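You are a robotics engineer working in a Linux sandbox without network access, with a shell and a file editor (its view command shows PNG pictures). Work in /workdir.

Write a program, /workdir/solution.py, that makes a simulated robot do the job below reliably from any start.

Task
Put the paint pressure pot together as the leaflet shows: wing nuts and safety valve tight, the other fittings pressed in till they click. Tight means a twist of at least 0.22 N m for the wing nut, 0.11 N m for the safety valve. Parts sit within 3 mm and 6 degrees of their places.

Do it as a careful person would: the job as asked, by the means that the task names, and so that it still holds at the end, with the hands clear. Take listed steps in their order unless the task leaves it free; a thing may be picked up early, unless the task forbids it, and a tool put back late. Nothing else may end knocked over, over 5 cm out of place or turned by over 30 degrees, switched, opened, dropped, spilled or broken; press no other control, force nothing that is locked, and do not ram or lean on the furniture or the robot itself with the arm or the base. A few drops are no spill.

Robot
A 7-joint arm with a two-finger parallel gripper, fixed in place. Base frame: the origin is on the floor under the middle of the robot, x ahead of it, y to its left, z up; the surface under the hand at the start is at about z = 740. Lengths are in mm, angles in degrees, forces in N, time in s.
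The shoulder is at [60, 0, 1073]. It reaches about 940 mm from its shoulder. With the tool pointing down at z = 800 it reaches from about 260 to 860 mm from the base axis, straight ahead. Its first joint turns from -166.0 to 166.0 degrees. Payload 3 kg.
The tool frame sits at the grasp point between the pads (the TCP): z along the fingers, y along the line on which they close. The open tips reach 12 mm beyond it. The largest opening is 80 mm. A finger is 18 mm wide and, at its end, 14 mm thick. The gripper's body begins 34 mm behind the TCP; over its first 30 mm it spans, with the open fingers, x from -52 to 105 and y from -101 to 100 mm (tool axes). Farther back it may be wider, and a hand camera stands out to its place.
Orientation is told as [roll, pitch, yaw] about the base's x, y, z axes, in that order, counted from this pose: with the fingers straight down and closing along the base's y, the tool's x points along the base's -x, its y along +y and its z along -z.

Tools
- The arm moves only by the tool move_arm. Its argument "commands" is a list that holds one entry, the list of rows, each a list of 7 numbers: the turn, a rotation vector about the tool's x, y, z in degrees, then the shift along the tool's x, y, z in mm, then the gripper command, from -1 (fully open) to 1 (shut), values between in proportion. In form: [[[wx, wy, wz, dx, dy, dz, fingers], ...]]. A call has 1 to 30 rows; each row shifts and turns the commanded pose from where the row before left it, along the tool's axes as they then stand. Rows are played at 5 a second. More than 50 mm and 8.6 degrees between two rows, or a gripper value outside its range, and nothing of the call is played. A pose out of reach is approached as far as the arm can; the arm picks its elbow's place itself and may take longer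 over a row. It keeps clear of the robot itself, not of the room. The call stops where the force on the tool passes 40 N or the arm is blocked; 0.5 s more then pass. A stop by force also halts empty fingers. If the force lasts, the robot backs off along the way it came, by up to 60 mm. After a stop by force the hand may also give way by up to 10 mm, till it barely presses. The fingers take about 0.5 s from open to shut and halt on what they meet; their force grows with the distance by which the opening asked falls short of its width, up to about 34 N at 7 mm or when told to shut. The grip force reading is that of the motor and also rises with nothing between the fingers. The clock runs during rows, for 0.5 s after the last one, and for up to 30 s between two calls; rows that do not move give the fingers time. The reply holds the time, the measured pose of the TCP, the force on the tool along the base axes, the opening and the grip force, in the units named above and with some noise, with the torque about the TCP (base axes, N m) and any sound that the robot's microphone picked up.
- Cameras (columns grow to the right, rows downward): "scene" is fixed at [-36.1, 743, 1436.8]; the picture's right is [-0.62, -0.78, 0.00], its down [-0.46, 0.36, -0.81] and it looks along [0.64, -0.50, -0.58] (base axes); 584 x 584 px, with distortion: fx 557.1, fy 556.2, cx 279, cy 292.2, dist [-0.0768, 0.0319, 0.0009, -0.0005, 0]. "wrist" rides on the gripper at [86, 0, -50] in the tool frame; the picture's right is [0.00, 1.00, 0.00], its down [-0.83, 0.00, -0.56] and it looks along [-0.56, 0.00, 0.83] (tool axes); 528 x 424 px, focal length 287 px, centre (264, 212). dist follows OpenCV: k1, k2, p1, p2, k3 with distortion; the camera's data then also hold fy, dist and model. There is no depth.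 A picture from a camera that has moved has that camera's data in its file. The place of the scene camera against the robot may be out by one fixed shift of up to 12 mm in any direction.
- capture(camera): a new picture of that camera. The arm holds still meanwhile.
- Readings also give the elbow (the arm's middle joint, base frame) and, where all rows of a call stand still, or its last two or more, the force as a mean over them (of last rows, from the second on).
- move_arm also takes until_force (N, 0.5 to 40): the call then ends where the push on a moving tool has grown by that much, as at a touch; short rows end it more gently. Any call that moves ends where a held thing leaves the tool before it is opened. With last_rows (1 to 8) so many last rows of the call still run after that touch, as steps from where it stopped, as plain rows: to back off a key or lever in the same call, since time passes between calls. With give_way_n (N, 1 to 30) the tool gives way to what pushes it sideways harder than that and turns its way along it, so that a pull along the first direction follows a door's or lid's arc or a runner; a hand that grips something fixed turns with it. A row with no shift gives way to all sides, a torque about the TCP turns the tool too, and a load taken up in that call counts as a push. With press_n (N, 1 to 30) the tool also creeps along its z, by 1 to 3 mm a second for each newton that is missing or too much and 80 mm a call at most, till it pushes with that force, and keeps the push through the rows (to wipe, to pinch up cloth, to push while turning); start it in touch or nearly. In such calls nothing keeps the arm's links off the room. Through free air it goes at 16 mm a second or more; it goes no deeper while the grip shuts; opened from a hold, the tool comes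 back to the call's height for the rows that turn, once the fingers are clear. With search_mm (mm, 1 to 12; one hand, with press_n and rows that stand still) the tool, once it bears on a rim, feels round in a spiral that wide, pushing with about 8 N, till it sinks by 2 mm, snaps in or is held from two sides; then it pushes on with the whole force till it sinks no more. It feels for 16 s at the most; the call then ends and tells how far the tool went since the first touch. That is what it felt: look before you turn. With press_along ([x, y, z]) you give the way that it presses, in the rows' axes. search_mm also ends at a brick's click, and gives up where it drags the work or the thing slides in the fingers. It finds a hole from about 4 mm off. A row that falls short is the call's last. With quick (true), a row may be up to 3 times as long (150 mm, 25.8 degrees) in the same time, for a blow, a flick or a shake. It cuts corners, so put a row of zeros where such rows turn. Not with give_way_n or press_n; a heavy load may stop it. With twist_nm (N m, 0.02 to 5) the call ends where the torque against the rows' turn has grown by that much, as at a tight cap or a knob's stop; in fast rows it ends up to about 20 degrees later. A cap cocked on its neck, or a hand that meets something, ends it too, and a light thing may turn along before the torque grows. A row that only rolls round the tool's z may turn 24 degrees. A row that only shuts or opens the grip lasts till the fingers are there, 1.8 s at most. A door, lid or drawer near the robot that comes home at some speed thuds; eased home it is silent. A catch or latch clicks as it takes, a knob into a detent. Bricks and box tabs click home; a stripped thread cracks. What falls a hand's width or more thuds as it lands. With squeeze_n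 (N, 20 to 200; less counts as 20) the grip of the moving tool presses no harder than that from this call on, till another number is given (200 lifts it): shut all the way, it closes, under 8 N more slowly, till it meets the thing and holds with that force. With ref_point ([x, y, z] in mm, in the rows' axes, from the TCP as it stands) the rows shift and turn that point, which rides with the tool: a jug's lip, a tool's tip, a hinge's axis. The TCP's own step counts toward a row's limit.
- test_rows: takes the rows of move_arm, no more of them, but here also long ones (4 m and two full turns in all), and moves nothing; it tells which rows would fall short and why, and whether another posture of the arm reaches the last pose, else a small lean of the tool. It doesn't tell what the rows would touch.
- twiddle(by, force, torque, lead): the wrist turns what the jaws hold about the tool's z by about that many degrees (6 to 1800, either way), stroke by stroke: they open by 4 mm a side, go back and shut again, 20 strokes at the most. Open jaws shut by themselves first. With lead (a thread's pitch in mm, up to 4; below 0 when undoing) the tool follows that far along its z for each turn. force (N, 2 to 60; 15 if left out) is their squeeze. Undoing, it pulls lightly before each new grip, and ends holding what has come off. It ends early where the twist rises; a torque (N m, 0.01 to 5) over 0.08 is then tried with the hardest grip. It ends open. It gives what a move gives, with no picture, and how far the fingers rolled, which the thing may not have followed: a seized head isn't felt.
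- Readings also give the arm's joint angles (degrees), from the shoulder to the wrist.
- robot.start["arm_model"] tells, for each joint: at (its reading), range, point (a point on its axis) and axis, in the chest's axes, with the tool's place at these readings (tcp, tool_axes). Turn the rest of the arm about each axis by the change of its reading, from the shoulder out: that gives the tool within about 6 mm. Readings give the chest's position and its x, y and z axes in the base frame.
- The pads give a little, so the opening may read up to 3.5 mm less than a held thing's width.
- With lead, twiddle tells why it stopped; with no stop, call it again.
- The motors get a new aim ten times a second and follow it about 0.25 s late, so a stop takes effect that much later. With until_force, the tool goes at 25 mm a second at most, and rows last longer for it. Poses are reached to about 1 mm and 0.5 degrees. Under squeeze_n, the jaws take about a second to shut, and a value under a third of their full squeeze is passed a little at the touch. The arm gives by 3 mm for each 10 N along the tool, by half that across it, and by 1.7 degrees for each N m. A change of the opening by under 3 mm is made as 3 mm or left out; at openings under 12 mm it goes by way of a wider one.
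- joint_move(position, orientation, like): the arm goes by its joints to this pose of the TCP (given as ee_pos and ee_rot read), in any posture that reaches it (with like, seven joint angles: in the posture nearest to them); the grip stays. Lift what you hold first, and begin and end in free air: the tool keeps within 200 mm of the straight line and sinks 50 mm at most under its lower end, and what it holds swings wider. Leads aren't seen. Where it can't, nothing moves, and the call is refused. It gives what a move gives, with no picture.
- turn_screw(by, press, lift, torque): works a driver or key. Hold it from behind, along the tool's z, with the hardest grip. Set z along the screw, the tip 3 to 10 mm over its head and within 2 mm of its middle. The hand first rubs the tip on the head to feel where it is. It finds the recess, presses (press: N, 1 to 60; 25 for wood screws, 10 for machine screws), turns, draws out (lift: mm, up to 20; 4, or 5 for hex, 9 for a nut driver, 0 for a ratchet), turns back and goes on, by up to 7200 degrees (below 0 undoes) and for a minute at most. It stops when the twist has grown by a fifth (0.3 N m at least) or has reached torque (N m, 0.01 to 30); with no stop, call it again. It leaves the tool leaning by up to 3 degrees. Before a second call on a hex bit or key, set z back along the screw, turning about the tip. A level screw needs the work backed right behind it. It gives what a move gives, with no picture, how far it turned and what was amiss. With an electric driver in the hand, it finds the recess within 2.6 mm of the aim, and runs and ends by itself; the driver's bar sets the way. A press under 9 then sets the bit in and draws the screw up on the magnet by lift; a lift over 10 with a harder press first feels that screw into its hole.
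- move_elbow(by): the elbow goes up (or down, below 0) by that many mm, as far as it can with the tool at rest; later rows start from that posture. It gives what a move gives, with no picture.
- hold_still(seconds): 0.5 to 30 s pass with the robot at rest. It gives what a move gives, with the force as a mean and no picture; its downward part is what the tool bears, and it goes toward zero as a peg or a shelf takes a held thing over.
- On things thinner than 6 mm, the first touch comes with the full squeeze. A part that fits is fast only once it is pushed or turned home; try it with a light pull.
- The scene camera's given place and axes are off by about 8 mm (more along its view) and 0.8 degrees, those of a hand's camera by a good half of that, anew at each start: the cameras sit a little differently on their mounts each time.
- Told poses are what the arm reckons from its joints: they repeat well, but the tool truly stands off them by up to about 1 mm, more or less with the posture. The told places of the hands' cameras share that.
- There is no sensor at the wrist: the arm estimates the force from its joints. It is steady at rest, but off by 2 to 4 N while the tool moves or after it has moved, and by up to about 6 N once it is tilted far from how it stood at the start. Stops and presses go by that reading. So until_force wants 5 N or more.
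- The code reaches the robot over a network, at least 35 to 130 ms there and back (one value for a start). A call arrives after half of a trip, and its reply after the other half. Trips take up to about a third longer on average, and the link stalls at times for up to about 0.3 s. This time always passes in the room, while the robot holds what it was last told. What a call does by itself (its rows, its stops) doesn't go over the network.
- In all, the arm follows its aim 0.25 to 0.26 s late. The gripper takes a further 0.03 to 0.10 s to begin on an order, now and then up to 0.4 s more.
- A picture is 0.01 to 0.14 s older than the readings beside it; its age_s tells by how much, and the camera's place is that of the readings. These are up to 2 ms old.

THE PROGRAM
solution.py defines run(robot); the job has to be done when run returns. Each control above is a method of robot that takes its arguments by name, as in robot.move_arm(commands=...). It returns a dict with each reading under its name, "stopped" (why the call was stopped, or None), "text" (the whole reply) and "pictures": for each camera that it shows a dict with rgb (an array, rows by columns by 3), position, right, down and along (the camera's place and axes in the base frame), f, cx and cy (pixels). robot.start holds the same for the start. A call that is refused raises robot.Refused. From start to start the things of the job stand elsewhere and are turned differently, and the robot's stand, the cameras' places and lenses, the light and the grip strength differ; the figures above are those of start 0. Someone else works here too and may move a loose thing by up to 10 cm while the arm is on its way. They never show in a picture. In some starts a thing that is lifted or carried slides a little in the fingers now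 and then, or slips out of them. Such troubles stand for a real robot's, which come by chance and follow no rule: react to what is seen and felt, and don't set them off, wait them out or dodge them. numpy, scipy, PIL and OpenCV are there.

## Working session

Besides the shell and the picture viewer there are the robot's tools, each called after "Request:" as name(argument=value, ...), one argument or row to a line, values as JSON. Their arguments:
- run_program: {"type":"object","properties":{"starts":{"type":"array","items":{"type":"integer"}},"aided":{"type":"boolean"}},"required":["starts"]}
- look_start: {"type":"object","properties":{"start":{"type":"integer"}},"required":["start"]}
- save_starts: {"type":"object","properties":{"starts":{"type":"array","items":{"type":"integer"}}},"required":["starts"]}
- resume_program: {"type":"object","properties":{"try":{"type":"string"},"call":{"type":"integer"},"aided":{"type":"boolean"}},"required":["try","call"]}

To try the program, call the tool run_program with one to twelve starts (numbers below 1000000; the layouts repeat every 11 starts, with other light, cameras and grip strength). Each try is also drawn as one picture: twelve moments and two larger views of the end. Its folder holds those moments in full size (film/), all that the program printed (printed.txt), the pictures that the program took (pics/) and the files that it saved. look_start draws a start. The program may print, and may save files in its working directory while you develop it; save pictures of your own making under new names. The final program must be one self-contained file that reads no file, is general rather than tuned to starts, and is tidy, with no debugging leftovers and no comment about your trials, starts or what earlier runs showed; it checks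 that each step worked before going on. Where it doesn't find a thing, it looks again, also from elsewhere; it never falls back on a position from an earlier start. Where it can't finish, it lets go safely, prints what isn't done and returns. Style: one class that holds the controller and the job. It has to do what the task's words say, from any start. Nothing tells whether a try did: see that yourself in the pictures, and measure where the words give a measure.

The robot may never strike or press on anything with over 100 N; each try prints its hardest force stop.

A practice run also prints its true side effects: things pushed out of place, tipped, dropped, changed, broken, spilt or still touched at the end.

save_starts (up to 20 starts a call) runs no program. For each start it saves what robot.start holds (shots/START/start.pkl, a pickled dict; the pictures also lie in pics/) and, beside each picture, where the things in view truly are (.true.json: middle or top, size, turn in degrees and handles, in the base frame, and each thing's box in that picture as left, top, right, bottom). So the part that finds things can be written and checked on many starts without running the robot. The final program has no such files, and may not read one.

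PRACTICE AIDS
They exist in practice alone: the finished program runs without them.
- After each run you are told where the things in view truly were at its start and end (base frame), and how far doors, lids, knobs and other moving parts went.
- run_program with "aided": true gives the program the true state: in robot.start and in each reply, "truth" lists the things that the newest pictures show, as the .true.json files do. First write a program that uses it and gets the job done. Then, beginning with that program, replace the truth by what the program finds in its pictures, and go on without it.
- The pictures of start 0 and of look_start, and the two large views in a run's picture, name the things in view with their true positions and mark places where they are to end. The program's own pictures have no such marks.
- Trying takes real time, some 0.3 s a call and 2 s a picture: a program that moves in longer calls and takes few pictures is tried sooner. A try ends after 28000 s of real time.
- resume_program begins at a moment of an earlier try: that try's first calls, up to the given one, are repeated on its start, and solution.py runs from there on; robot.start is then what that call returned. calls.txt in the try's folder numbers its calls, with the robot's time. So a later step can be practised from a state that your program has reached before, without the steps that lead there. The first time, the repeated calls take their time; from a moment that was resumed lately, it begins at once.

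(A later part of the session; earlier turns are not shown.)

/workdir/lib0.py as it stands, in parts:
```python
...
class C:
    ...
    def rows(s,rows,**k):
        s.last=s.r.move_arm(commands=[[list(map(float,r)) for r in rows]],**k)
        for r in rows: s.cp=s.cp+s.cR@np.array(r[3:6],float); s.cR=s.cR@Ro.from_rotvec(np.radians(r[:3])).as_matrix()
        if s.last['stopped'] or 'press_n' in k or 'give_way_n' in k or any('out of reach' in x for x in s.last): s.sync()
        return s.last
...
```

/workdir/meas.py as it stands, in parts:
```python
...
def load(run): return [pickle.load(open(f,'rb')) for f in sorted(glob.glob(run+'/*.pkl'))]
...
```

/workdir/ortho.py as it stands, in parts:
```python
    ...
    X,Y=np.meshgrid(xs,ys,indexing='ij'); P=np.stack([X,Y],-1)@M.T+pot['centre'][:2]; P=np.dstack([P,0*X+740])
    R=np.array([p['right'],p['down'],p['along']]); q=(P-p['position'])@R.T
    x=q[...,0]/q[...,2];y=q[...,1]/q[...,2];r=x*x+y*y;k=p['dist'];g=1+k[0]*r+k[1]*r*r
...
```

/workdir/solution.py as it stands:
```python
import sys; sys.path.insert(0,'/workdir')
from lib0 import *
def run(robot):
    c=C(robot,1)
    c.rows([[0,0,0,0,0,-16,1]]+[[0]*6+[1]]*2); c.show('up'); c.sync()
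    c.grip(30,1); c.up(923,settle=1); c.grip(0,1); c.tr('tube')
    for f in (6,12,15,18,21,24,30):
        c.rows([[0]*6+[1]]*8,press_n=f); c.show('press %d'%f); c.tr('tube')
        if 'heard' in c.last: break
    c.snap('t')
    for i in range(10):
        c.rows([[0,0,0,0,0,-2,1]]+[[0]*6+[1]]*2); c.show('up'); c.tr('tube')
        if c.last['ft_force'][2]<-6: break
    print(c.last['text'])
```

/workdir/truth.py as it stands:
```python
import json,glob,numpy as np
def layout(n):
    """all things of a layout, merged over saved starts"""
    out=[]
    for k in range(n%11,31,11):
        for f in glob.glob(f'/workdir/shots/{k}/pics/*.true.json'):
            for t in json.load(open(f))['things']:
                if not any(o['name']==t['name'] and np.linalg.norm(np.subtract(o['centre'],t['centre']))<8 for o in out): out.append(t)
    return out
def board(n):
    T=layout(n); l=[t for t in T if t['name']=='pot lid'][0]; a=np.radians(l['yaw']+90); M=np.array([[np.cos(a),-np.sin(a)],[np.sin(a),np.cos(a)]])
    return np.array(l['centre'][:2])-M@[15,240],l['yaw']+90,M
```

View /tmp/m.png

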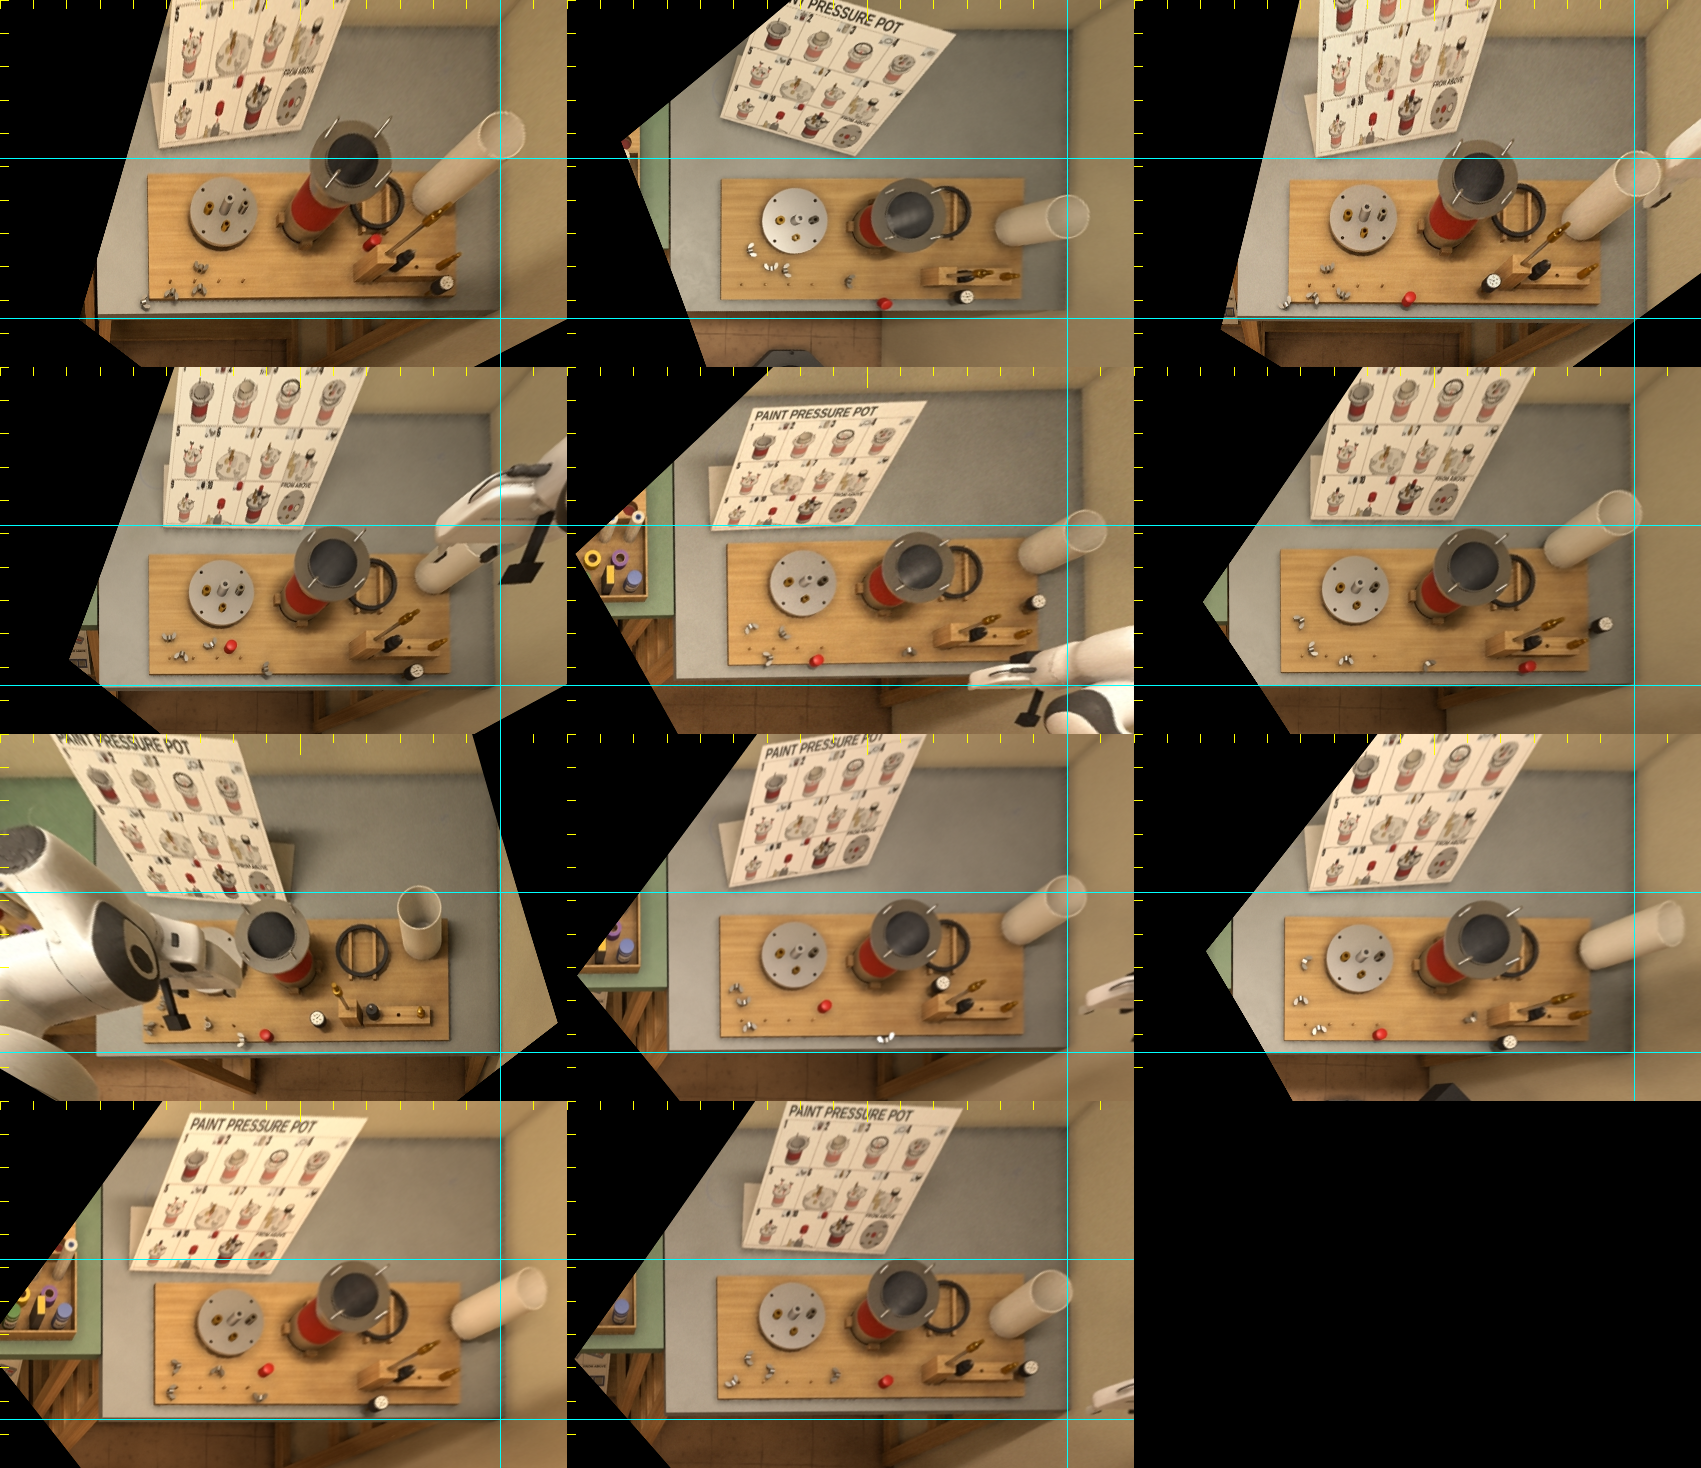

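```bash
cd /workdir
mkdir -p src; cat > src/a_geo.py <<'EOF'
"""Assembles the paint pressure pot in the order of its leaflet.

Things are found by fitting their known shapes to the edges in the hand camera's pictures.
Poses are 4 x 4 matrices in the robot's base frame; lengths are in mm, angles in degrees.
"""
from types import SimpleNamespace as Record

import cv2
import numpy as np
from scipy.spatial.transform import Rotation

# ---------------------------------------------------------------- poses

UP = np.array([0.0, 0.0, 1.0])
FINGERS_DOWN = np.diag([-1.0, 1.0, -1.0, 1.0])
inverse = np.linalg.inv
norm = np.linalg.norm


def frame(x=0.0, y=0.0, z=0.0, yaw=0.0, pitch=0.0, roll=0.0):
    pose = np.eye(4)
    pose[:3, :3] = Rotation.from_euler("xyz", [roll, pitch, yaw], degrees=True).as_matrix()
    pose[:3, 3] = x, y, z
    return pose


def place(pose, points):
    return np.asarray(points, float) @ pose[:3, :3].T + pose[:3, 3]


def shifted(pose, by):
    pose = pose.copy()
    pose[:3, 3] += by
    return pose


def turned(pose, rotation_vector, about=None):
    """The pose turned by a rotation vector (base axes) about a point, by default its origin."""
    about = pose[:3, 3] if about is None else np.asarray(about, float)
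    turn = np.eye(4)
    turn[:3, :3] = Rotation.from_rotvec(rotation_vector, degrees=True).as_matrix()
    turn[:3, 3] = about - turn[:3, :3] @ about
    return turn @ pose


def turn_of(matrix):
    return Rotation.from_matrix(matrix[:3, :3]).as_rotvec(degrees=True)


def swing(start, end):
    """The shortest rotation vector that takes one direction to another."""
    axis = np.cross(start, end)
    return axis / max(norm(axis), 1e-9) * np.degrees(np.arctan2(norm(axis), np.dot(start, end)))


def tilt(pose):
    return float(np.degrees(np.arccos(np.clip(pose[2, 2], -1, 1))))


def heading(vector):
    return float(np.degrees(np.arctan2(vector[1], vector[0])))


def apart(a, b):
    return float(norm(a[:3, 3] - b[:3, 3]))


# ---------------------------------------------------------------- shapes


def ring(radius, count):
    angle = np.arange(count) * 2 * np.pi / count
    return radius * np.stack([np.cos(angle), np.sin(angle)], 1)


def at_height(outline, z):
    return np.column_stack([outline, np.full(len(outline), float(z))])


def cylinder(radius, z0, z1, at=(0, 0), bore=0.0, top=None):
    """A round solid along z. With top, its radius runs to that value."""
    top = radius if top is None else top
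    ends = [at_height(ring(r, 24) + at, z) for r, z in ((radius, z0), (top, z1))]
    return Record(round=True, radii=(radius, top), z=(z0, z1), at=np.array(at, float), bore=bore,
                  corners=np.vstack(ends))


def prism(outline, z0, z1, axes=(0, 1, 2)):
    """A convex outline drawn out from z0 to z1. axes tells which column is x, y and z."""
    low, high = (at_height(np.array(outline, float), z)[:, list(axes)] for z in (z0, z1))
    corners = np.vstack([low, high])
    onward = np.roll(low, -1, 0)
    normals = np.vstack([np.cross(onward - low, high - low), high[:2] - low[:2]])
    anchors = np.vstack([low, low[0], high[0]])
    normals *= (np.sign(((anchors - corners.mean(0)) * normals).sum(1)) / norm(normals, axis=1))[:, None]
    return Record(round=False, corners=corners, normals=normals, offsets=(normals * anchors).sum(1),
                  starts=np.vstack([low, high, low]), ends=np.vstack([onward, np.roll(high, -1, 0), high]))


def box(x0, x1, y0, y1, z0, z1):
    return prism([(x0, y0), (x1, y0), (x1, y1), (x0, y1)], z0, z1)


def hexagon(radius, z0, z1, at=(0, 0)):
    return prism(ring(radius, 6) + at, z0, z1)


def line_points(starts, ends, spacing):
    lengths = norm(ends - starts, axis=1)
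    counts = np.round(lengths / spacing).astype(int)
    line = np.repeat(np.arange(len(counts)), counts)
    share = (np.arange(len(line)) - (np.cumsum(counts) - counts)[line] + 0.5) / counts[line]
    run = (ends - starts)[line]
    return starts[line] + share[:, None] * run, run / lengths[line, None]


def solid_edges(solid, eye, spacing):
    """Points and tangents along a solid's edges and along its outline as seen from the eye."""
    if not solid.round:
        return [line_points(solid.starts, solid.ends, spacing)]
    found = []
    for radius, z in [*zip(solid.radii, solid.z), *((solid.bore, z) for z in solid.z if solid.bore)]:
        unit = ring(1.0, max(6, int(2 * np.pi * radius / spacing)))
        found.append((at_height(radius * unit + solid.at, z), at_height(unit[:, ::-1] * (-1, 1), 0)))
    to_eye = eye[:2] - solid.at
    slope = (solid.radii[1] - solid.radii[0]) / (solid.z[1] - solid.z[0])
    cosine = (solid.radii[0] + slope * (eye[2] - solid.z[0])) / max(norm(to_eye), 1e-6)
    if abs(cosine) < 1:
        angle = np.arctan2(to_eye[1], to_eye[0]) + np.arccos(cosine) * np.array([-1, 1])
        unit = np.stack([np.cos(angle), np.sin(angle)], 1)
        found.append(line_points(*(at_height(r * unit + solid.at, z) for r, z in zip(solid.radii, solid.z)), spacing))
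    return found


def within_radius(start, run, radius, growth):
    """The stretch of each ray (start + t * run) that lies within radius + t * growth of the z axis."""
    a = (run[:, :2] ** 2).sum(1) - growth ** 2
    b = (start[:, :2] * run[:, :2]).sum(1) - radius * growth
    a = np.where(np.abs(a) < 1e-9, 1e-9, a)
    root = np.sqrt(np.maximum(b * b - a * ((start[:, :2] ** 2).sum(1) - radius ** 2), 0))
    first, last = (-b - root) / a, (-b + root) / a
    steep = a < 0
    return (np.where(steep & (growth < 0), -np.inf, first), np.where(steep & (growth > 0), np.inf, last))


def hidden(solids, points, eye, skin=0.2):
    """Which points have one of the solids between them and the eye."""
    run = eye - points
    run[np.abs(run) < 1e-9] = 1e-9
    blocked = np.zeros(len(points), bool)
    for solid in solids:
        if solid.round:
            start = points - (*solid.at, 0)
            ends = (np.array([solid.z[0] + skin, solid.z[1] - skin]) - start[:, 2:]) / run[:, 2:]
            slope = (solid.radii[1] - solid.radii[0]) / (solid.z[1] - solid.z[0])
            radius = solid.radii[0] - skin + slope * (start[:, 2] - solid.z[0])
            first, last = within_radius(start, run, radius, slope * run[:, 2])
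            first, last = np.maximum(first, ends.min(1)).clip(min=0), np.minimum(last, ends.max(1)).clip(max=1)
            inside = first < last
            if solid.bore:
                opens, closes = within_radius(start, run, solid.bore + skin, np.zeros(len(run)))
                inside &= (first < opens) | (last > closes)
        else:
            rate = run @ solid.normals.T + 1e-12
            reach = (solid.offsets - skin - points @ solid.normals.T) / rate
            inside = np.where(rate < 0, reach, 0).max(1).clip(min=0) < np.where(rate > 0, reach, 1).min(1).clip(max=1)
        blocked |= inside
    return blocked


def corners_of(shape):
    return np.vstack([solid.corners for solid in shape])
EOF
cat > src/b_parts.py <<'EOF'


# ---------------------------------------------------------------- the parts, from their bases up

STUDS = [(-58.7, 58.7), (58.7, -58.7), (-58.7, -58.7), (58.7, 58.7)]
WING = np.array([(8.3, 2.5), (17, 6.5), (21, 15), (20, 22.3), (13, 22.3), (8.3, 13)])

SHAPES = {
    "pot": [cylinder(63.5, 0, 124, bore=60), cylinder(95, 124, 130, bore=60), cylinder(63.5, 130, 133, bore=60),
            *(cylinder(4, 130, 157, at) for at in STUDS)],
    "liner": [cylinder(56.5, 0, 122, bore=53.5)],
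    "gasket": [cylinder(76.3, 0, 5, bore=64.2)],
    "lid": [cylinder(95, 0, 6), cylinder(14, 6, 36, bore=6.4), cylinder(11, 6, 24, (0, -50), bore=5.4),
            cylinder(12, 6, 18, (0, 46), bore=5.6), hexagon(11.5, 6, 19, (-50, 0)), cylinder(5.5, 18.9, 19, (-50, 0)),
            *(cylinder(4.8, 5.9, 6, at) for at in STUDS)],
    "nut": [cylinder(8.5, 0, 13, bore=4.1), prism(WING, -2, 2, (0, 2, 1)), prism(WING * (-1, 1), -2, 2, (0, 2, 1))],
    "valve": [cylinder(5, 0, 11), hexagon(12.7, 11, 24), cylinder(8, 24, 39), cylinder(3, 39, 45), cylinder(6, 45, 48)],
    "tube": [cylinder(5, 0, 131), cylinder(11, 131, 150), cylinder(6.5, 150, 171)],
    "gauge": [cylinder(5, 0, 19), cylinder(21, 19, 42), cylinder(18.5, 41.9, 42)],
    "regulator": [cylinder(6, 0, 14), cylinder(18, 14, 38), cylinder(18, 38, 45, top=15), cylinder(15, 45, 50),
                  cylinder(5, 50, 62)],
    "knob": [cylinder(16, 0, 20)],
    "board": [box(-215, 145, -450, 450, -12, 0), box(-175, -125, -195, -145, 0, 60), box(-175, -125, -395, -200, 0, 20)],
}
EOF
cat > src/c_vision.py <<'EOF'


# ---------------------------------------------------------------- pictures


def make_view(picture, screens=()):
    """A picture with its edges. screens are (shape, pose) pairs that always stand in its way."""
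    rgb, focal = picture["rgb"], picture["f"]
    if picture.get("dist") is not None:
        lens = np.array([[focal, 0, picture["cx"]], [0, picture.get("fy", focal), picture["cy"]], [0, 0, 1]])
        ideal = lens.copy()
        ideal[1, 1] = focal
        rgb = cv2.undistort(rgb, lens, np.array(picture["dist"], float), None, ideal)
    told = np.eye(4)
    left, _, right = np.linalg.svd(np.array([picture[axis] for axis in ("right", "down", "along")]).T)
    told[:3, :3], told[:3, 3] = left @ right, picture["position"]
    tone = cv2.GaussianBlur(np.sqrt(rgb.astype(np.float32) + 4), (0, 0), 0.8)
    dx, dy = cv2.Sobel(tone, cv2.CV_32F, 1, 0) / 8, cv2.Sobel(tone, cv2.CV_32F, 0, 1) / 8
    grain = float(np.median(np.sqrt((dx ** 2 + dy ** 2).sum(2))))
    return Record(rgb=rgb, focal=focal, centre=np.array([picture["cx"], picture["cy"]]) - 0.5,
                  size=np.array(rgb.shape[1::-1]), told=told, pose=told, dx=dx, dy=dy,
                  faint=max(0.12, 2.5 * grain), screens=list(screens), maps={})


def project(view, points):
    local = (points - view.pose[:3, 3]) @ view.pose[:3, :3]
    depth = np.maximum(local[..., 2:], 1.0)
    return view.focal * local[..., :2] / depth + view.centre, depth[..., 0]


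def in_picture(view, pixels, border=3):
    return ((pixels > border) & (pixels < view.size - 1 - border)).all(-1)


def in_sight(view, points, others=()):
    seen = in_picture(view, project(view, points)[0])
    for shape, pose in [*view.screens, *others]:
        back = inverse(pose)
        seen[seen] = ~hidden(shape, place(back, points[seen]), place(back, view.pose[:3, 3]))
    return seen


def contour(view, shape, pose, others=(), gap=4.0):
    """The edge points of a shape that show in a view, about gap pixels apart.

    Gives the points, their normals in the picture, and the share that nothing else hides.
    """
    eye = place(inverse(pose), view.pose[:3, 3])
    spacing = gap * norm(eye - shape[0].corners.mean(0)) / view.focal
    edges = [edge for solid in shape for edge in solid_edges(solid, eye, spacing)]
    points, tangents = (np.vstack(column) for column in zip(*edges))
    front = ~hidden(shape, points, eye)
    points, tangents = place(pose, points[front]), tangents[front] @ pose[:3, :3].T
    seen = in_sight(view, points, others)
    points, tangents = points[seen], tangents[seen]
    run = (project(view, points + 0.1 * tangents)[0] - project(view, points)[0]) * 10 * spacing / gap
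    length = norm(run, axis=1)
    long = length > 0.25
    return points[long], (run[:, ::-1] * (1, -1))[long] / length[long, None], seen.mean() if len(seen) else 0.0


def nearest_edges(view, pixels, normals, span):
    """How far along its normal each pixel's best edge lies, within span, and how clear it is (0 to 1)."""
    steps = np.arange(-span - 0.5, span + 0.6, 0.5)
    spots = (pixels[:, None] + steps[:, None] * normals[:, None]).astype(np.float32)
    dx, dy = (cv2.remap(d, spots[..., 0], spots[..., 1], cv2.INTER_CUBIC) for d in (view.dx, view.dy))
    nx, ny = normals.T[:, :, None, None]
    across, along = norm(dx * nx + dy * ny, axis=2), norm(dx * ny - dy * nx, axis=2)
    before, middle, after = across[:, :-2], across[:, 1:-1], across[:, 2:]
    strength = np.maximum(across - 1.5 * along, 0)[:, 1:-1] * ((middle >= before) & (middle > after))
    clear = strength ** 2 / (strength ** 2 + view.faint ** 2)
    merit = strength / (strength + 3 * view.faint) * np.exp(-0.5 * (steps[1:-1] / span) ** 2)
    best = np.arange(len(pixels)), merit.argmax(1)
    between = 0.25 * (before - after)[best] / np.minimum((before + after - 2 * middle)[best], -1e-6)
    return steps[1:-1][best[1]] + between.clip(-0.25, 0.25), clear[best]


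def edge_equations(view, shape, pose, others, span):
    """Weighted equations that pull a shape's edges onto the picture's: points, slopes and misses."""
    points, normals, _ = contour(view, shape, pose, others, gap=3.0)
    if len(points) < 5:
        return np.zeros((0, 3)), np.zeros((0, 3)), np.zeros(0), np.zeros(0)
    pixels, depth = project(view, points)
    miss, clear = nearest_edges(view, pixels, normals, span)
    slope = np.column_stack([view.focal * normals, -(normals * (pixels - view.centre)).sum(1)]) / depth[:, None]
    return points, slope @ view.pose[:3, :3].T, miss, clear


def motion_rows(points, slope, about):
    """How the edges move in the picture as a body shifts (mm) and turns (degrees) about a point."""
    return np.hstack([slope, np.radians(np.cross(points - about, slope))])


def robust_step(rows, miss, clear, span, doubt, drift):
    """The change of the unknowns that best meets the edges, held back by doubt about their drift."""
    step = np.zeros(rows.shape[1])
    stiffness = 1 / np.asarray(doubt, float) ** 2
    for scale in (span, span / 2, span / 4):
        weight = clear / (1 + ((miss - rows @ step) / max(scale, 0.35)) ** 2) / max(1.0, span / 2) ** 2
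        step = np.linalg.solve(rows.T @ (rows * weight[:, None]) + np.diag(stiffness),
                               rows.T @ (weight * miss) - stiffness * drift)
    return step


def fit(views, shape, pose, doubt, others=(), spans=(5, 3, 2, 1.5, 1.5)):
    """The pose near the given one at which the shape best meets the views' edges.

    doubt tells how far the pose may be out: sideways, in height, in tilt and in yaw.
    """
    doubt = np.array(doubt, float)[[0, 0, 1, 2, 2, 3]]
    drift = np.zeros(6)
    for span in spans:
        points, slope, miss, clear = (np.concatenate(column) for column in
                                      zip(*(edge_equations(view, shape, pose, others, span) for view in views)))
        step = robust_step(motion_rows(points, slope, pose[:3, 3]), miss, clear, span, doubt, drift)
        pose, drift = shifted(turned(pose, step[3:]), step[:3]), drift + step
    return pose


def support(view, shape, pose, others=()):
    """The share of a shape's visible edges that the picture bears out, and the share that is visible."""
    points, normals, visible = contour(view, shape, pose, others, gap=2.0)
    if len(points) < 12:
        return 0.0, 0.0
    miss, clear = nearest_edges(view, project(view, points)[0], normals, 1.5)
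    return float((clear * np.exp(-0.5 * (miss / 0.9) ** 2)).mean()), visible


def edge_maps(view, slack):
    """For eight edge directions, how well each pixel lies on such an edge, within slack pixels."""
    if slack not in view.maps:
        xx, xy, yy = (view.dx ** 2).sum(2), (view.dx * view.dy).sum(2), (view.dy ** 2).sum(2)
        power, direction = np.hypot(xx - yy, 2 * xy), np.arctan2(2 * xy, xx - yy)
        clear = power / (power + (2 * view.faint) ** 2)
        disc = cv2.getStructuringElement(cv2.MORPH_ELLIPSE, (2 * slack - 1,) * 2)
        maps = np.array([cv2.GaussianBlur(cv2.dilate(
            clear * np.maximum(np.cos(direction - k * np.pi / 4), 0).astype(np.float32) ** 2, disc), (0, 0), slack / 2)
            for k in range(8)])
        view.maps[slack] = maps - 0.6 * maps.mean(0)
    return view.maps[slack]


def slide(view, shape, pose, shifts, others=(), slack=2, gap=5.0):
    """Tries a pose at each of the shifts; gives the best match and that pose."""
    points, normals, visible = contour(view, shape, pose, others, gap)
    if len(points) < 10 or visible < 0.25:
        return -1.0, pose
    keep = slice(None, None, 1 + len(points) // 150)
    direction = np.round(np.arctan2(normals[keep, 1], normals[keep, 0]) * 8 / np.pi).astype(int) % 8
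    pixels = np.round(project(view, points[keep] + shifts[:, None])[0]).astype(int).clip(0, view.size - 1)
    match = edge_maps(view, slack)[direction, pixels[..., 1], pixels[..., 0]].mean(1)
    return float(match.max()), shifted(pose, shifts[match.argmax()])


def grid(reach, step):
    line = np.arange(-int(reach / step), int(reach / step) + 1) * step
    return at_height(np.stack(np.meshgrid(line, line), -1).reshape(-1, 2), 0)


def on_level(view, pixel, z):
    """The point at height z that shows at a pixel."""
    ray = view.pose[:3, :3] @ np.append((np.asarray(pixel) - view.centre) / view.focal, 1)
    return view.pose[:3, 3] + ray * (z - view.pose[2, 3]) / min(ray[2], -1e-3)
EOF
cat > dv.py <<'EOF'
"""dev helpers on top of the src parts"""
import glob,pickle,sys,json
for f in sorted(glob.glob('/workdir/src/[a-c]_*.py')): exec(compile(open(f).read(),f,'exec'))
np.set_printoptions(precision=2,suppress=True,linewidth=170)
D0=np.array([3.37,-2.42,-4.42,-0.05,0.27,-0.21])
def mount(d): return shifted(turned(np.eye(4),d[3:]),d[:3])
def pk(f,d=D0):
    p=pickle.load(open(f,'rb')); v=make_view(p); v.pose=v.told@mount(d); v.name=f.split('/')[-1]
    v.tool=np.eye(4); v.tool[:3,3],v.tool[:3,:3]=p['pose']; v.opening=p.get('opening',80); v.truth=p.get('truth'); return v
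def overlay(v,things,sc=2,crop=None,flip=True):
    im=cv2.resize(v.rgb[...,::-1],None,fx=sc,fy=sc,interpolation=cv2.INTER_CUBIC)
    for i,(sh,T) in enumerate(things):
        P,N,_=contour(v,sh,T,[t for j,t in enumerate(things) if j!=i],gap=3)
        if len(P)<2: continue
        uv=project(v,P)[0]; m,c=nearest_edges(v,uv,N,1.5); g=c*np.exp(-.5*(m/.9)**2)
        for u,k in zip(uv,g): cv2.circle(im,tuple(np.clip(((u+.5)*sc-.5)*16,-1e5,1e5).astype(int).tolist()),11,(0,255,0) if k>.4 else (255,0,255),-1,cv2.LINE_AA,4)
    if crop is not None:
        c=((project(v,np.array(crop[0],float))[0])*sc).astype(int); h=crop[1]
        im=cv2.copyMakeBorder(im,h,h,h,h,cv2.BORDER_CONSTANT); c=np.clip(c,0,v.size*sc); im=im[c[1]:c[1]+2*h,c[0]:c[0]+2*h]
    return np.ascontiguousarray(im[::-1,::-1]) if flip and v.size[0]!=v.size[1] else im
def sheet(ims,cols,out='/tmp/m.png',labels=None):
    ims=list(ims)
    for im,l in zip(ims,labels or []): cv2.putText(im,str(l),(3,13),0,.45,(255,255,0),1,cv2.LINE_AA)
    while len(ims)%cols: ims.append(ims[0]*0)
    cv2.imwrite(out,np.vstack([np.hstack(ims[i:i+cols]) for i in range(0,len(ims),cols)]))
def desc(T): return '%s tilt %.1f yaw %.1f'%(T[:3,3].round(1),tilt(T),heading(T[:3,0]))
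EOF
cat > t1.py <<'EOF'
from dv import *
import time
B=frame(706,145,752)
H={'pot':frame(),'lid':frame(15,240,12),'gasket':frame(40,-200,12),'tube':frame(-150,-170,0),'regulator':frame(-150,-235,6),'valve':frame(-150,-370,9),'board':frame(),'liner':frame(70,-372,0),'gauge':frame(-213,-357,0),'knob':frame(-71,-190,0)}
W=[(SHAPES[k],B@T) for k,T in H.items()]
V=[pk(f) for f in sorted(glob.glob('runs/005_start0/*.pkl'))]
t=time.time(); sheet([overlay(V[i],W,1.9) for i in (0,3,4,7)],2); print(time.time()-t,[round(v.faint,2) for v in V])
EOF
python3 t1.py
```

```text
0.4460430145263672 [0.24, 0.22, 0.25, 0.3, 0.25, 0.26, 0.22, 0.24, 0.24, 0.2, 0.19, 0.18, 0.21, 0.23, 0.19, 0.22]
```

View /tmp/m.png

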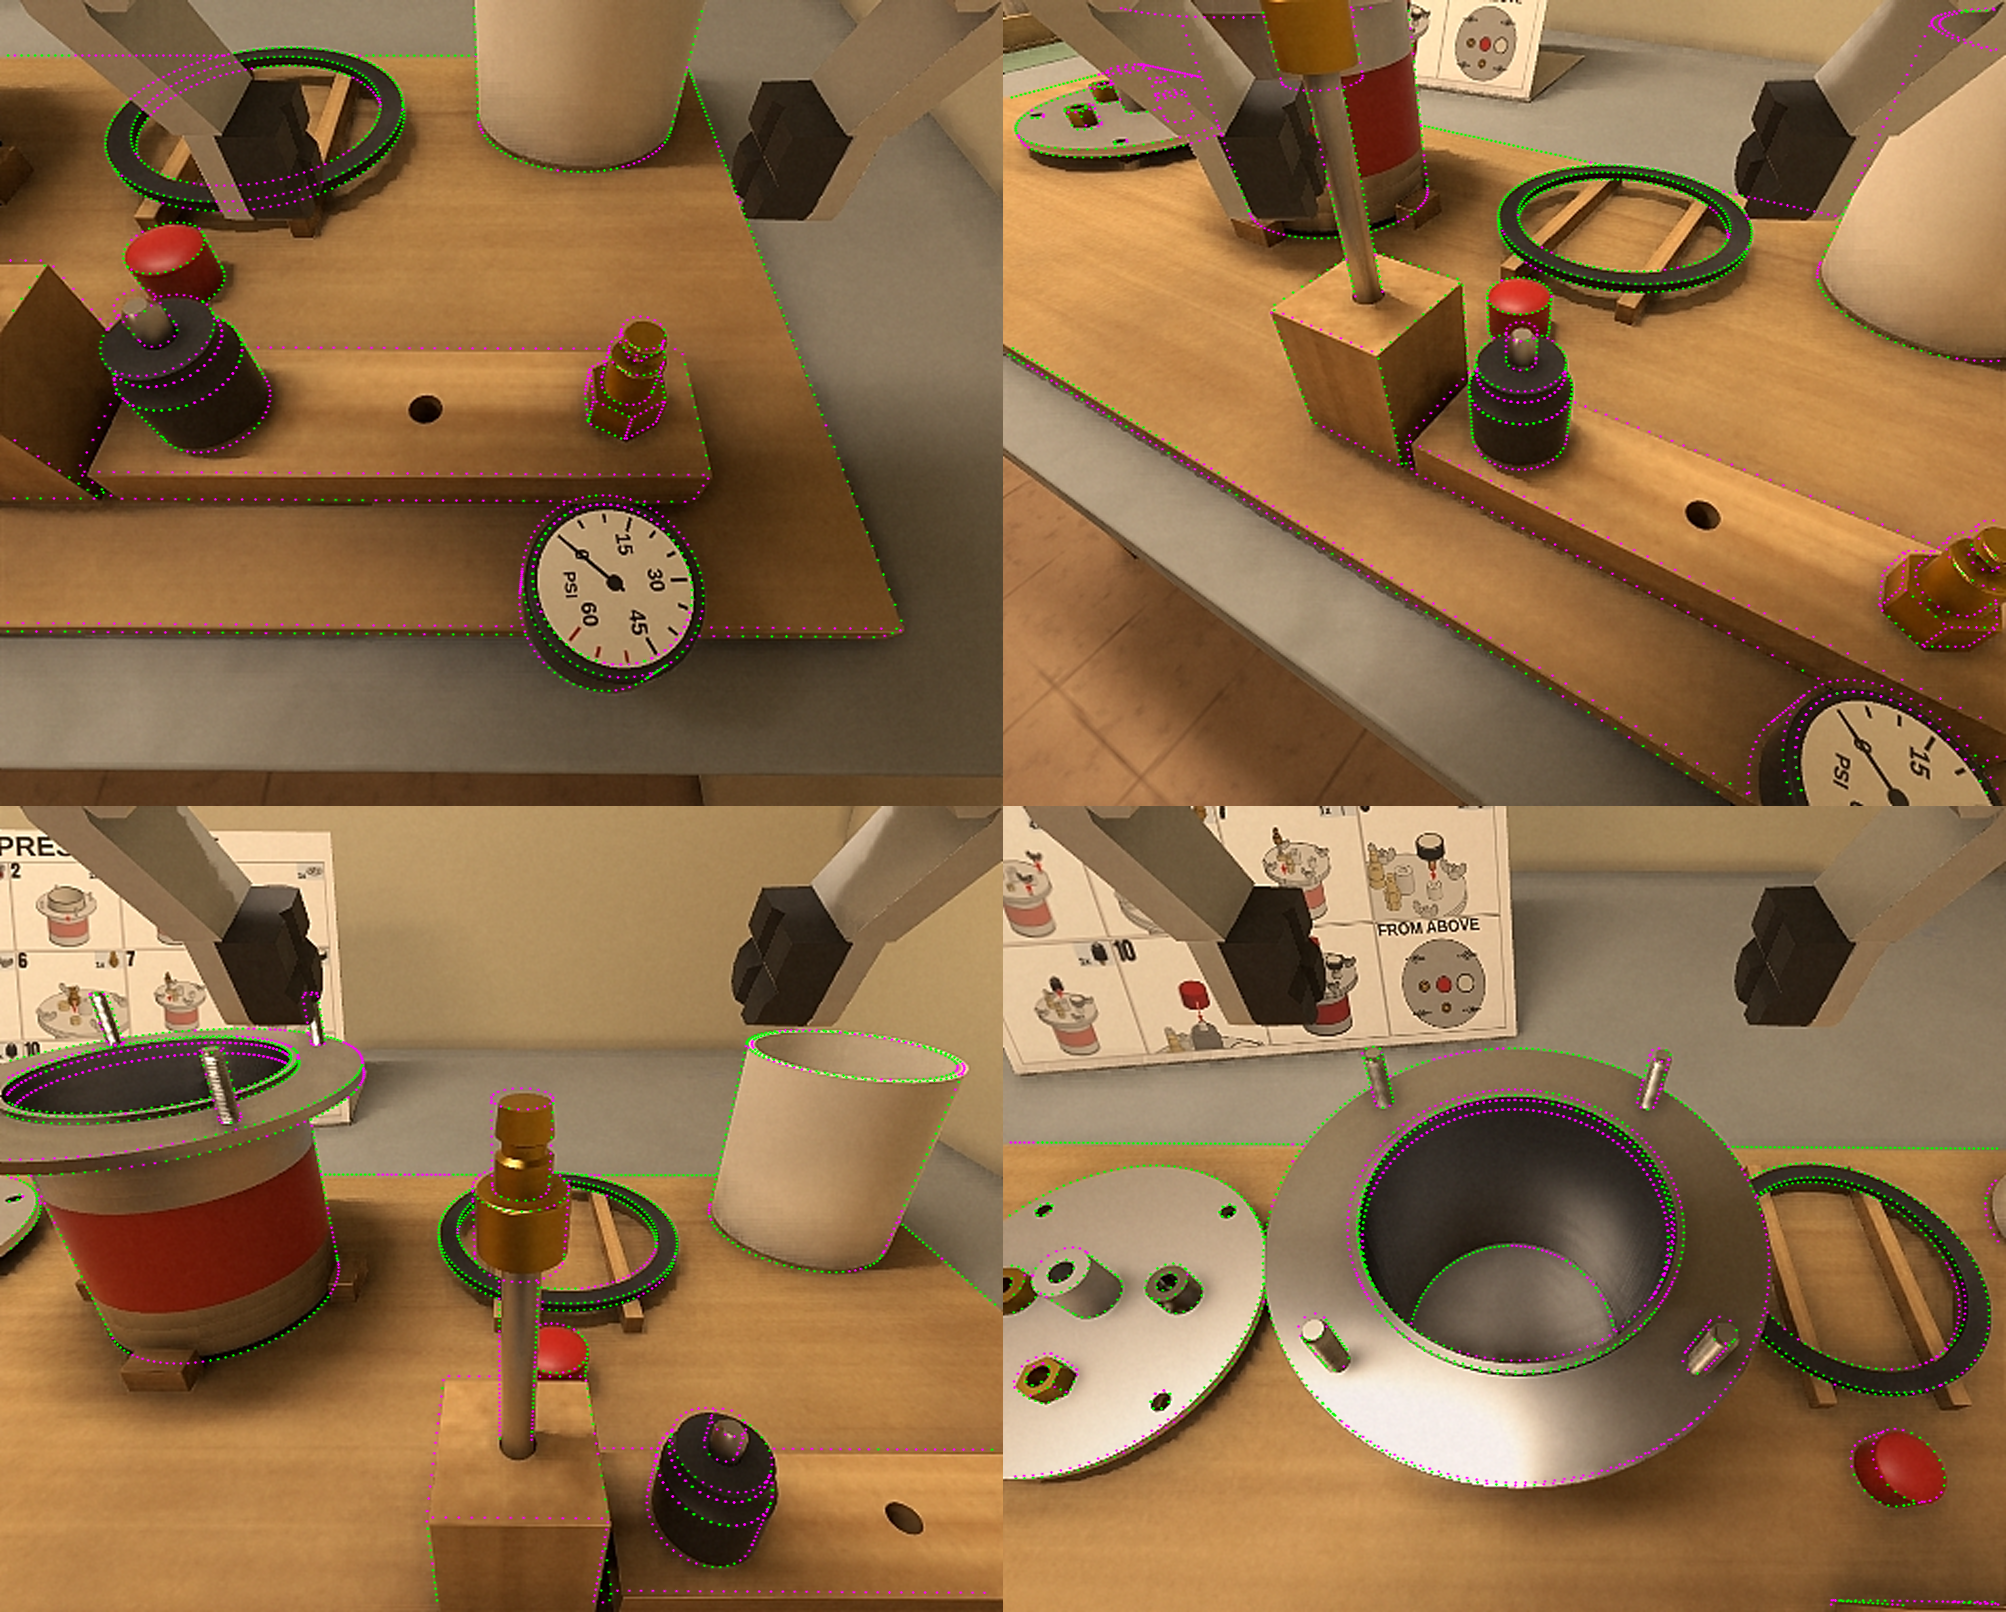

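```bash
cd /workdir; cat > t2.py <<'EOF'
from dv import *
def fingers(w):
    side=np.array([(0,12),(11,12),(15,-9),(28,-36),(9,-36),(0,-9)])+(w/2,0)
    return [prism(side*(s,1),-10,10,(2,0,1)) for s in (1,-1)]
items=[('013_start0/01_valve','valve',804,0),('015_start0/01_tub1','tube',782,0),('015_start0/07_gau1','gauge',782,0),('015_start0/12_air1','regulator',788,0),('015_start0/17_kno1','knob',783,0),('015_start0/13_air2','regulator',928,0)]
ims=[]
for f,n,z,yw in items:
    v=pk('runs/%s.pkl'%f); F=(fingers(v.opening),v.tool); T=frame(*v.tool[:2,3],z,yw)
    T=fit([v],SHAPES[n],T,(2,1,1,1),[F]); print(n,desc(T),v.tool[:3,3],support(v,SHAPES[n],T,[F]))
    c=place(v.tool,[0,0,3]); ims+= [overlay(v,[],3.3,(c,250)),overlay(v,[(SHAPES[n],T),F],3.3,(c,250))]
sheet(ims,4)
EOF
python3 t2.py
```

```text
valve [ 556.  -225.7  803.3] tilt 0.8 yaw 0.0 [ 556.4 -224.8  829.3] (0.5455847311735645, np.float64(0.8602409638554217))Traceback (most recent call last):
  File "/workdir/t2.py", line 10, in <module>
    c=place(v.tool,[0,0,3]); ims+= [overlay(v,[],3.3,(c,250)),overlay(v,[(SHAPES[n],T),F],3.3,(c,250))]
                                    ~~~~~~~^^^^^^^^^^^^^^^^^^
  File "/workdir/dv.py", line 19, in overlay
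    im=cv2.copyMakeBorder(im,h,h,h,h,cv2.BORDER_CONSTANT); c=np.clip(c,0,v.size*sc); im=im[c[1]:c[1]+2*h,c[0]:c[0]+2*h]
                                                                                        ~~^^^^^^^^^^^^^^^^^^^^^^^^^^^^^
TypeError: slice indices must be integers or None or have an __index__ method
```

View /tmp/m.png

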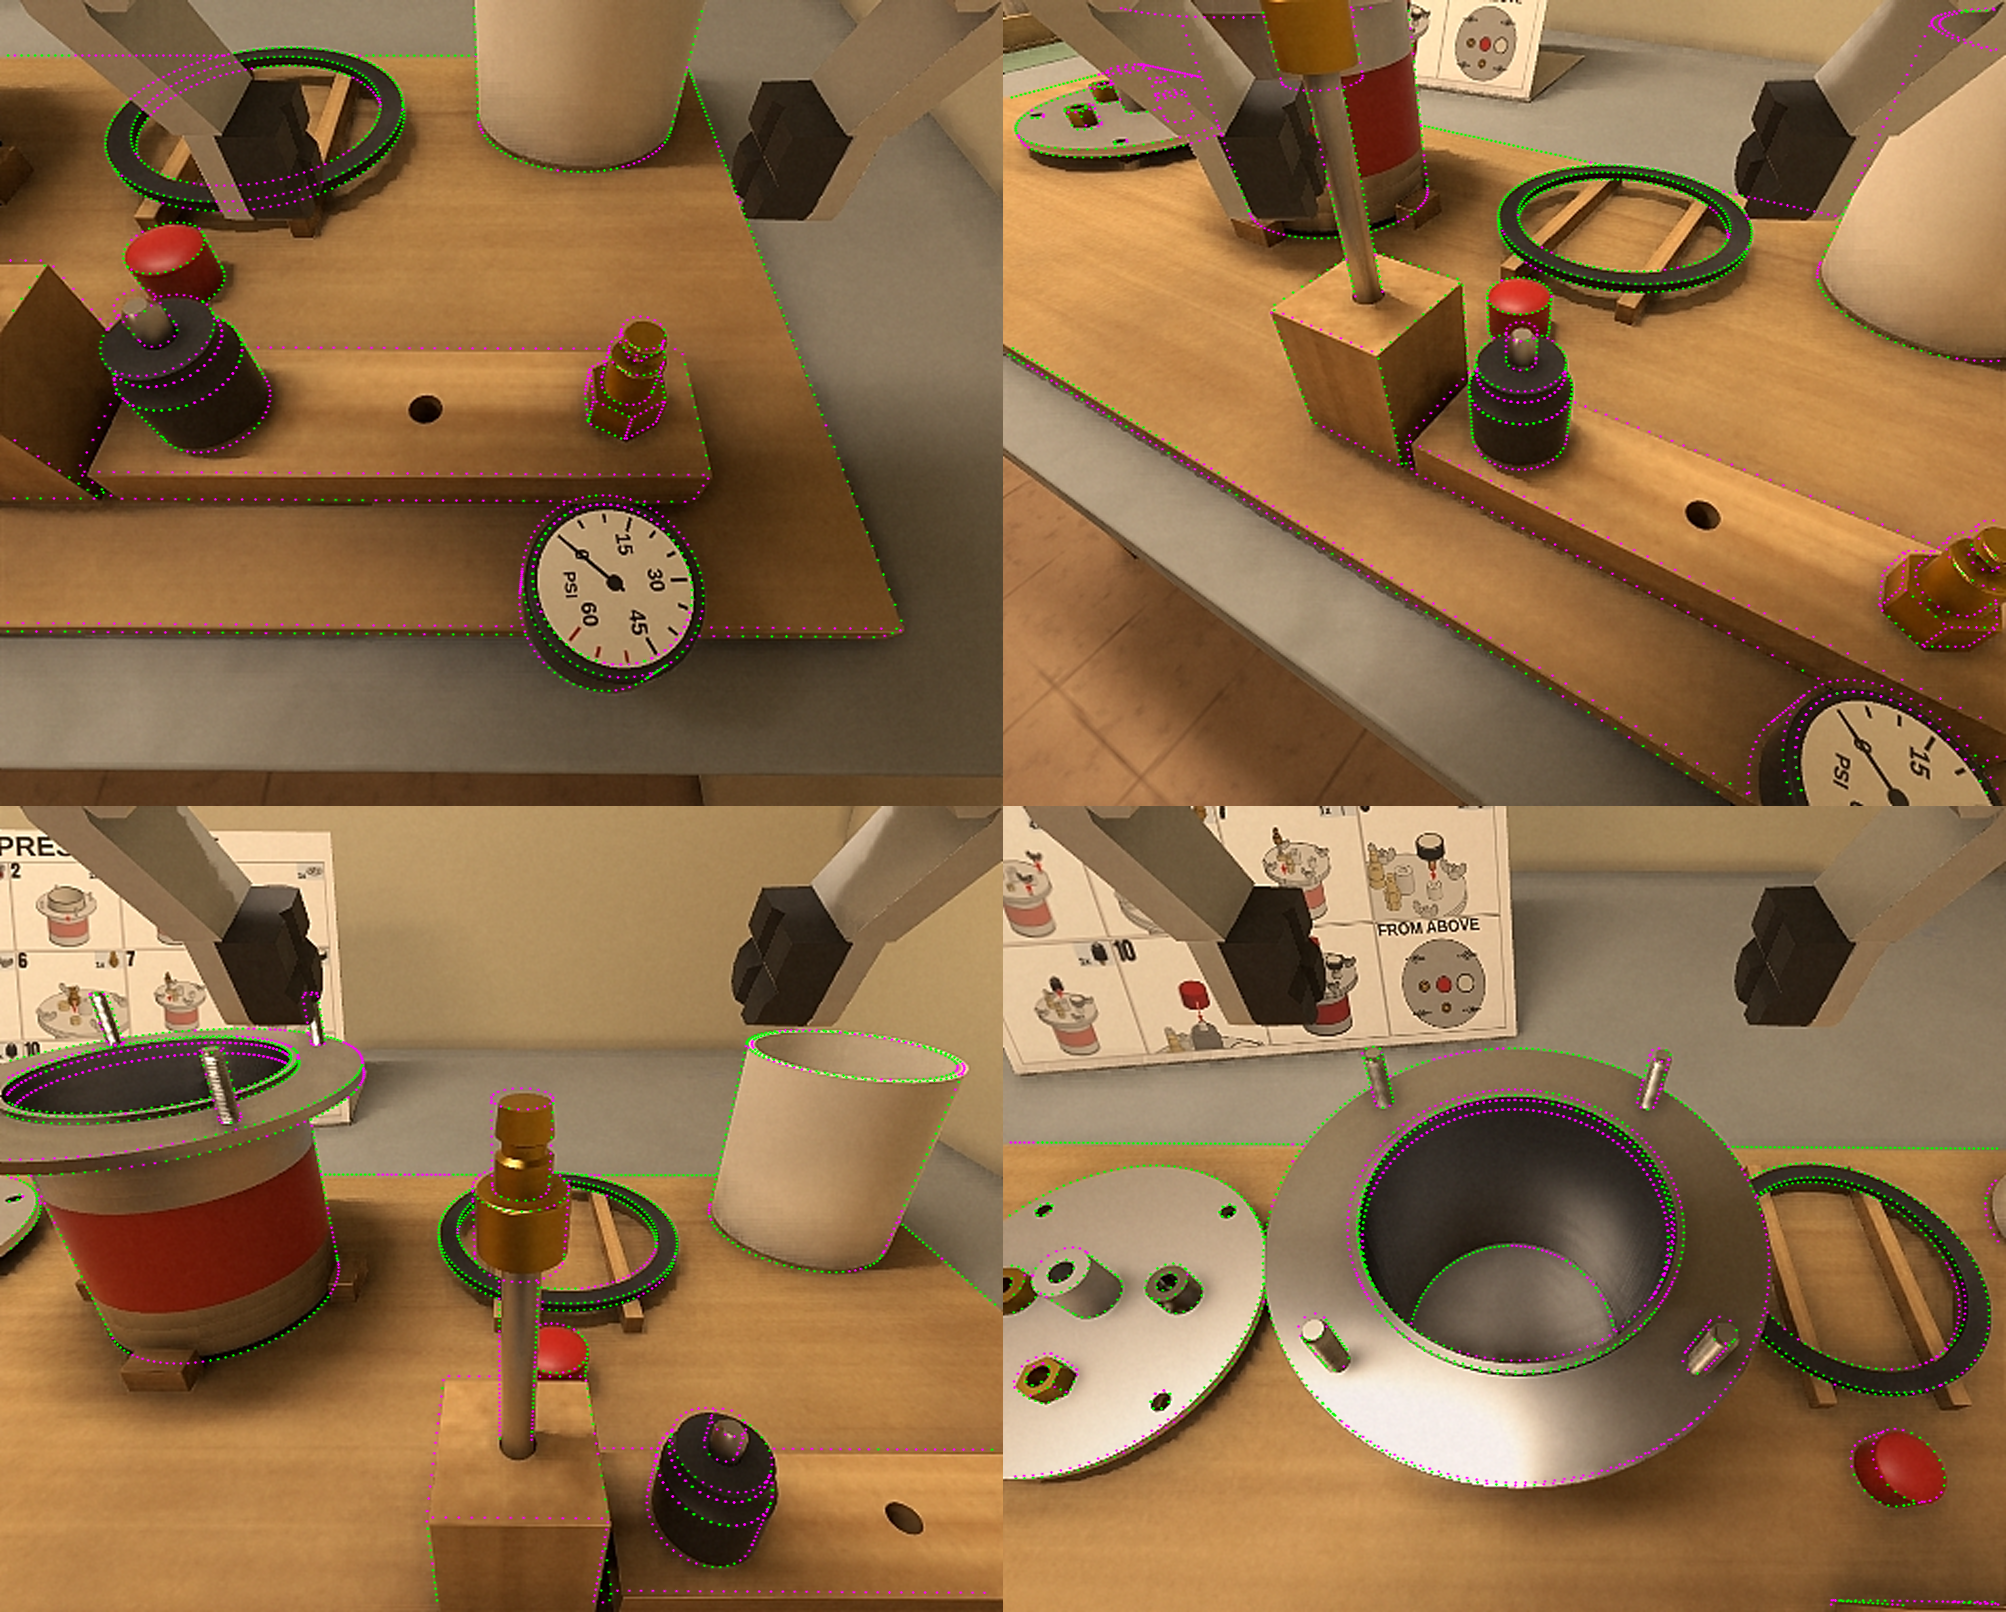

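```bash
cd /workdir; sed -i 's/c=np.clip(c,0,v.size\*sc);/c=np.clip(c,0,v.size*sc).astype(int);/; s/im=cv2.resize(v.rgb\[...,::-1\],/im=cv2.resize((255*(v.rgb[...,::-1]\/255.)**.7).astype(np.uint8),/' dv.py; python3 t2.py
```

```text
valve [ 556.  -225.7  803.3] tilt 0.8 yaw 0.0 [ 556.4 -224.8  829.3] (0.5455847311735645, np.float64(0.8602409638554217))
tube [555.4 -25.8 782.2] tilt 0.0 yaw -0.0 [555.2 -24.9 926.9] (0.5401694368859747, np.float64(0.8235294117647058))
gauge [ 493.7 -213.   781. ] tilt 0.7 yaw -0.0 [ 493.3 -211.9  817.8] (0.6023905485341167, np.float64(0.9202453987730062))
regulator [556.1 -90.3 788.5] tilt 0.3 yaw 0.0 [556.6 -90.3 823.4] (0.3642164763376998, np.float64(0.832520325203252))
knob [634.1 -46.5 782.7] tilt 1.2 yaw -0.0 [635.2 -45.8 800. ] (0.6375002789670672, np.float64(0.852589641434263))
regulator [704.  145.3 928.2] tilt 0.5 yaw -0.0 [705.1 146.  962.9] (0.36695075368927743, np.float64(0.8594771241830066))
```

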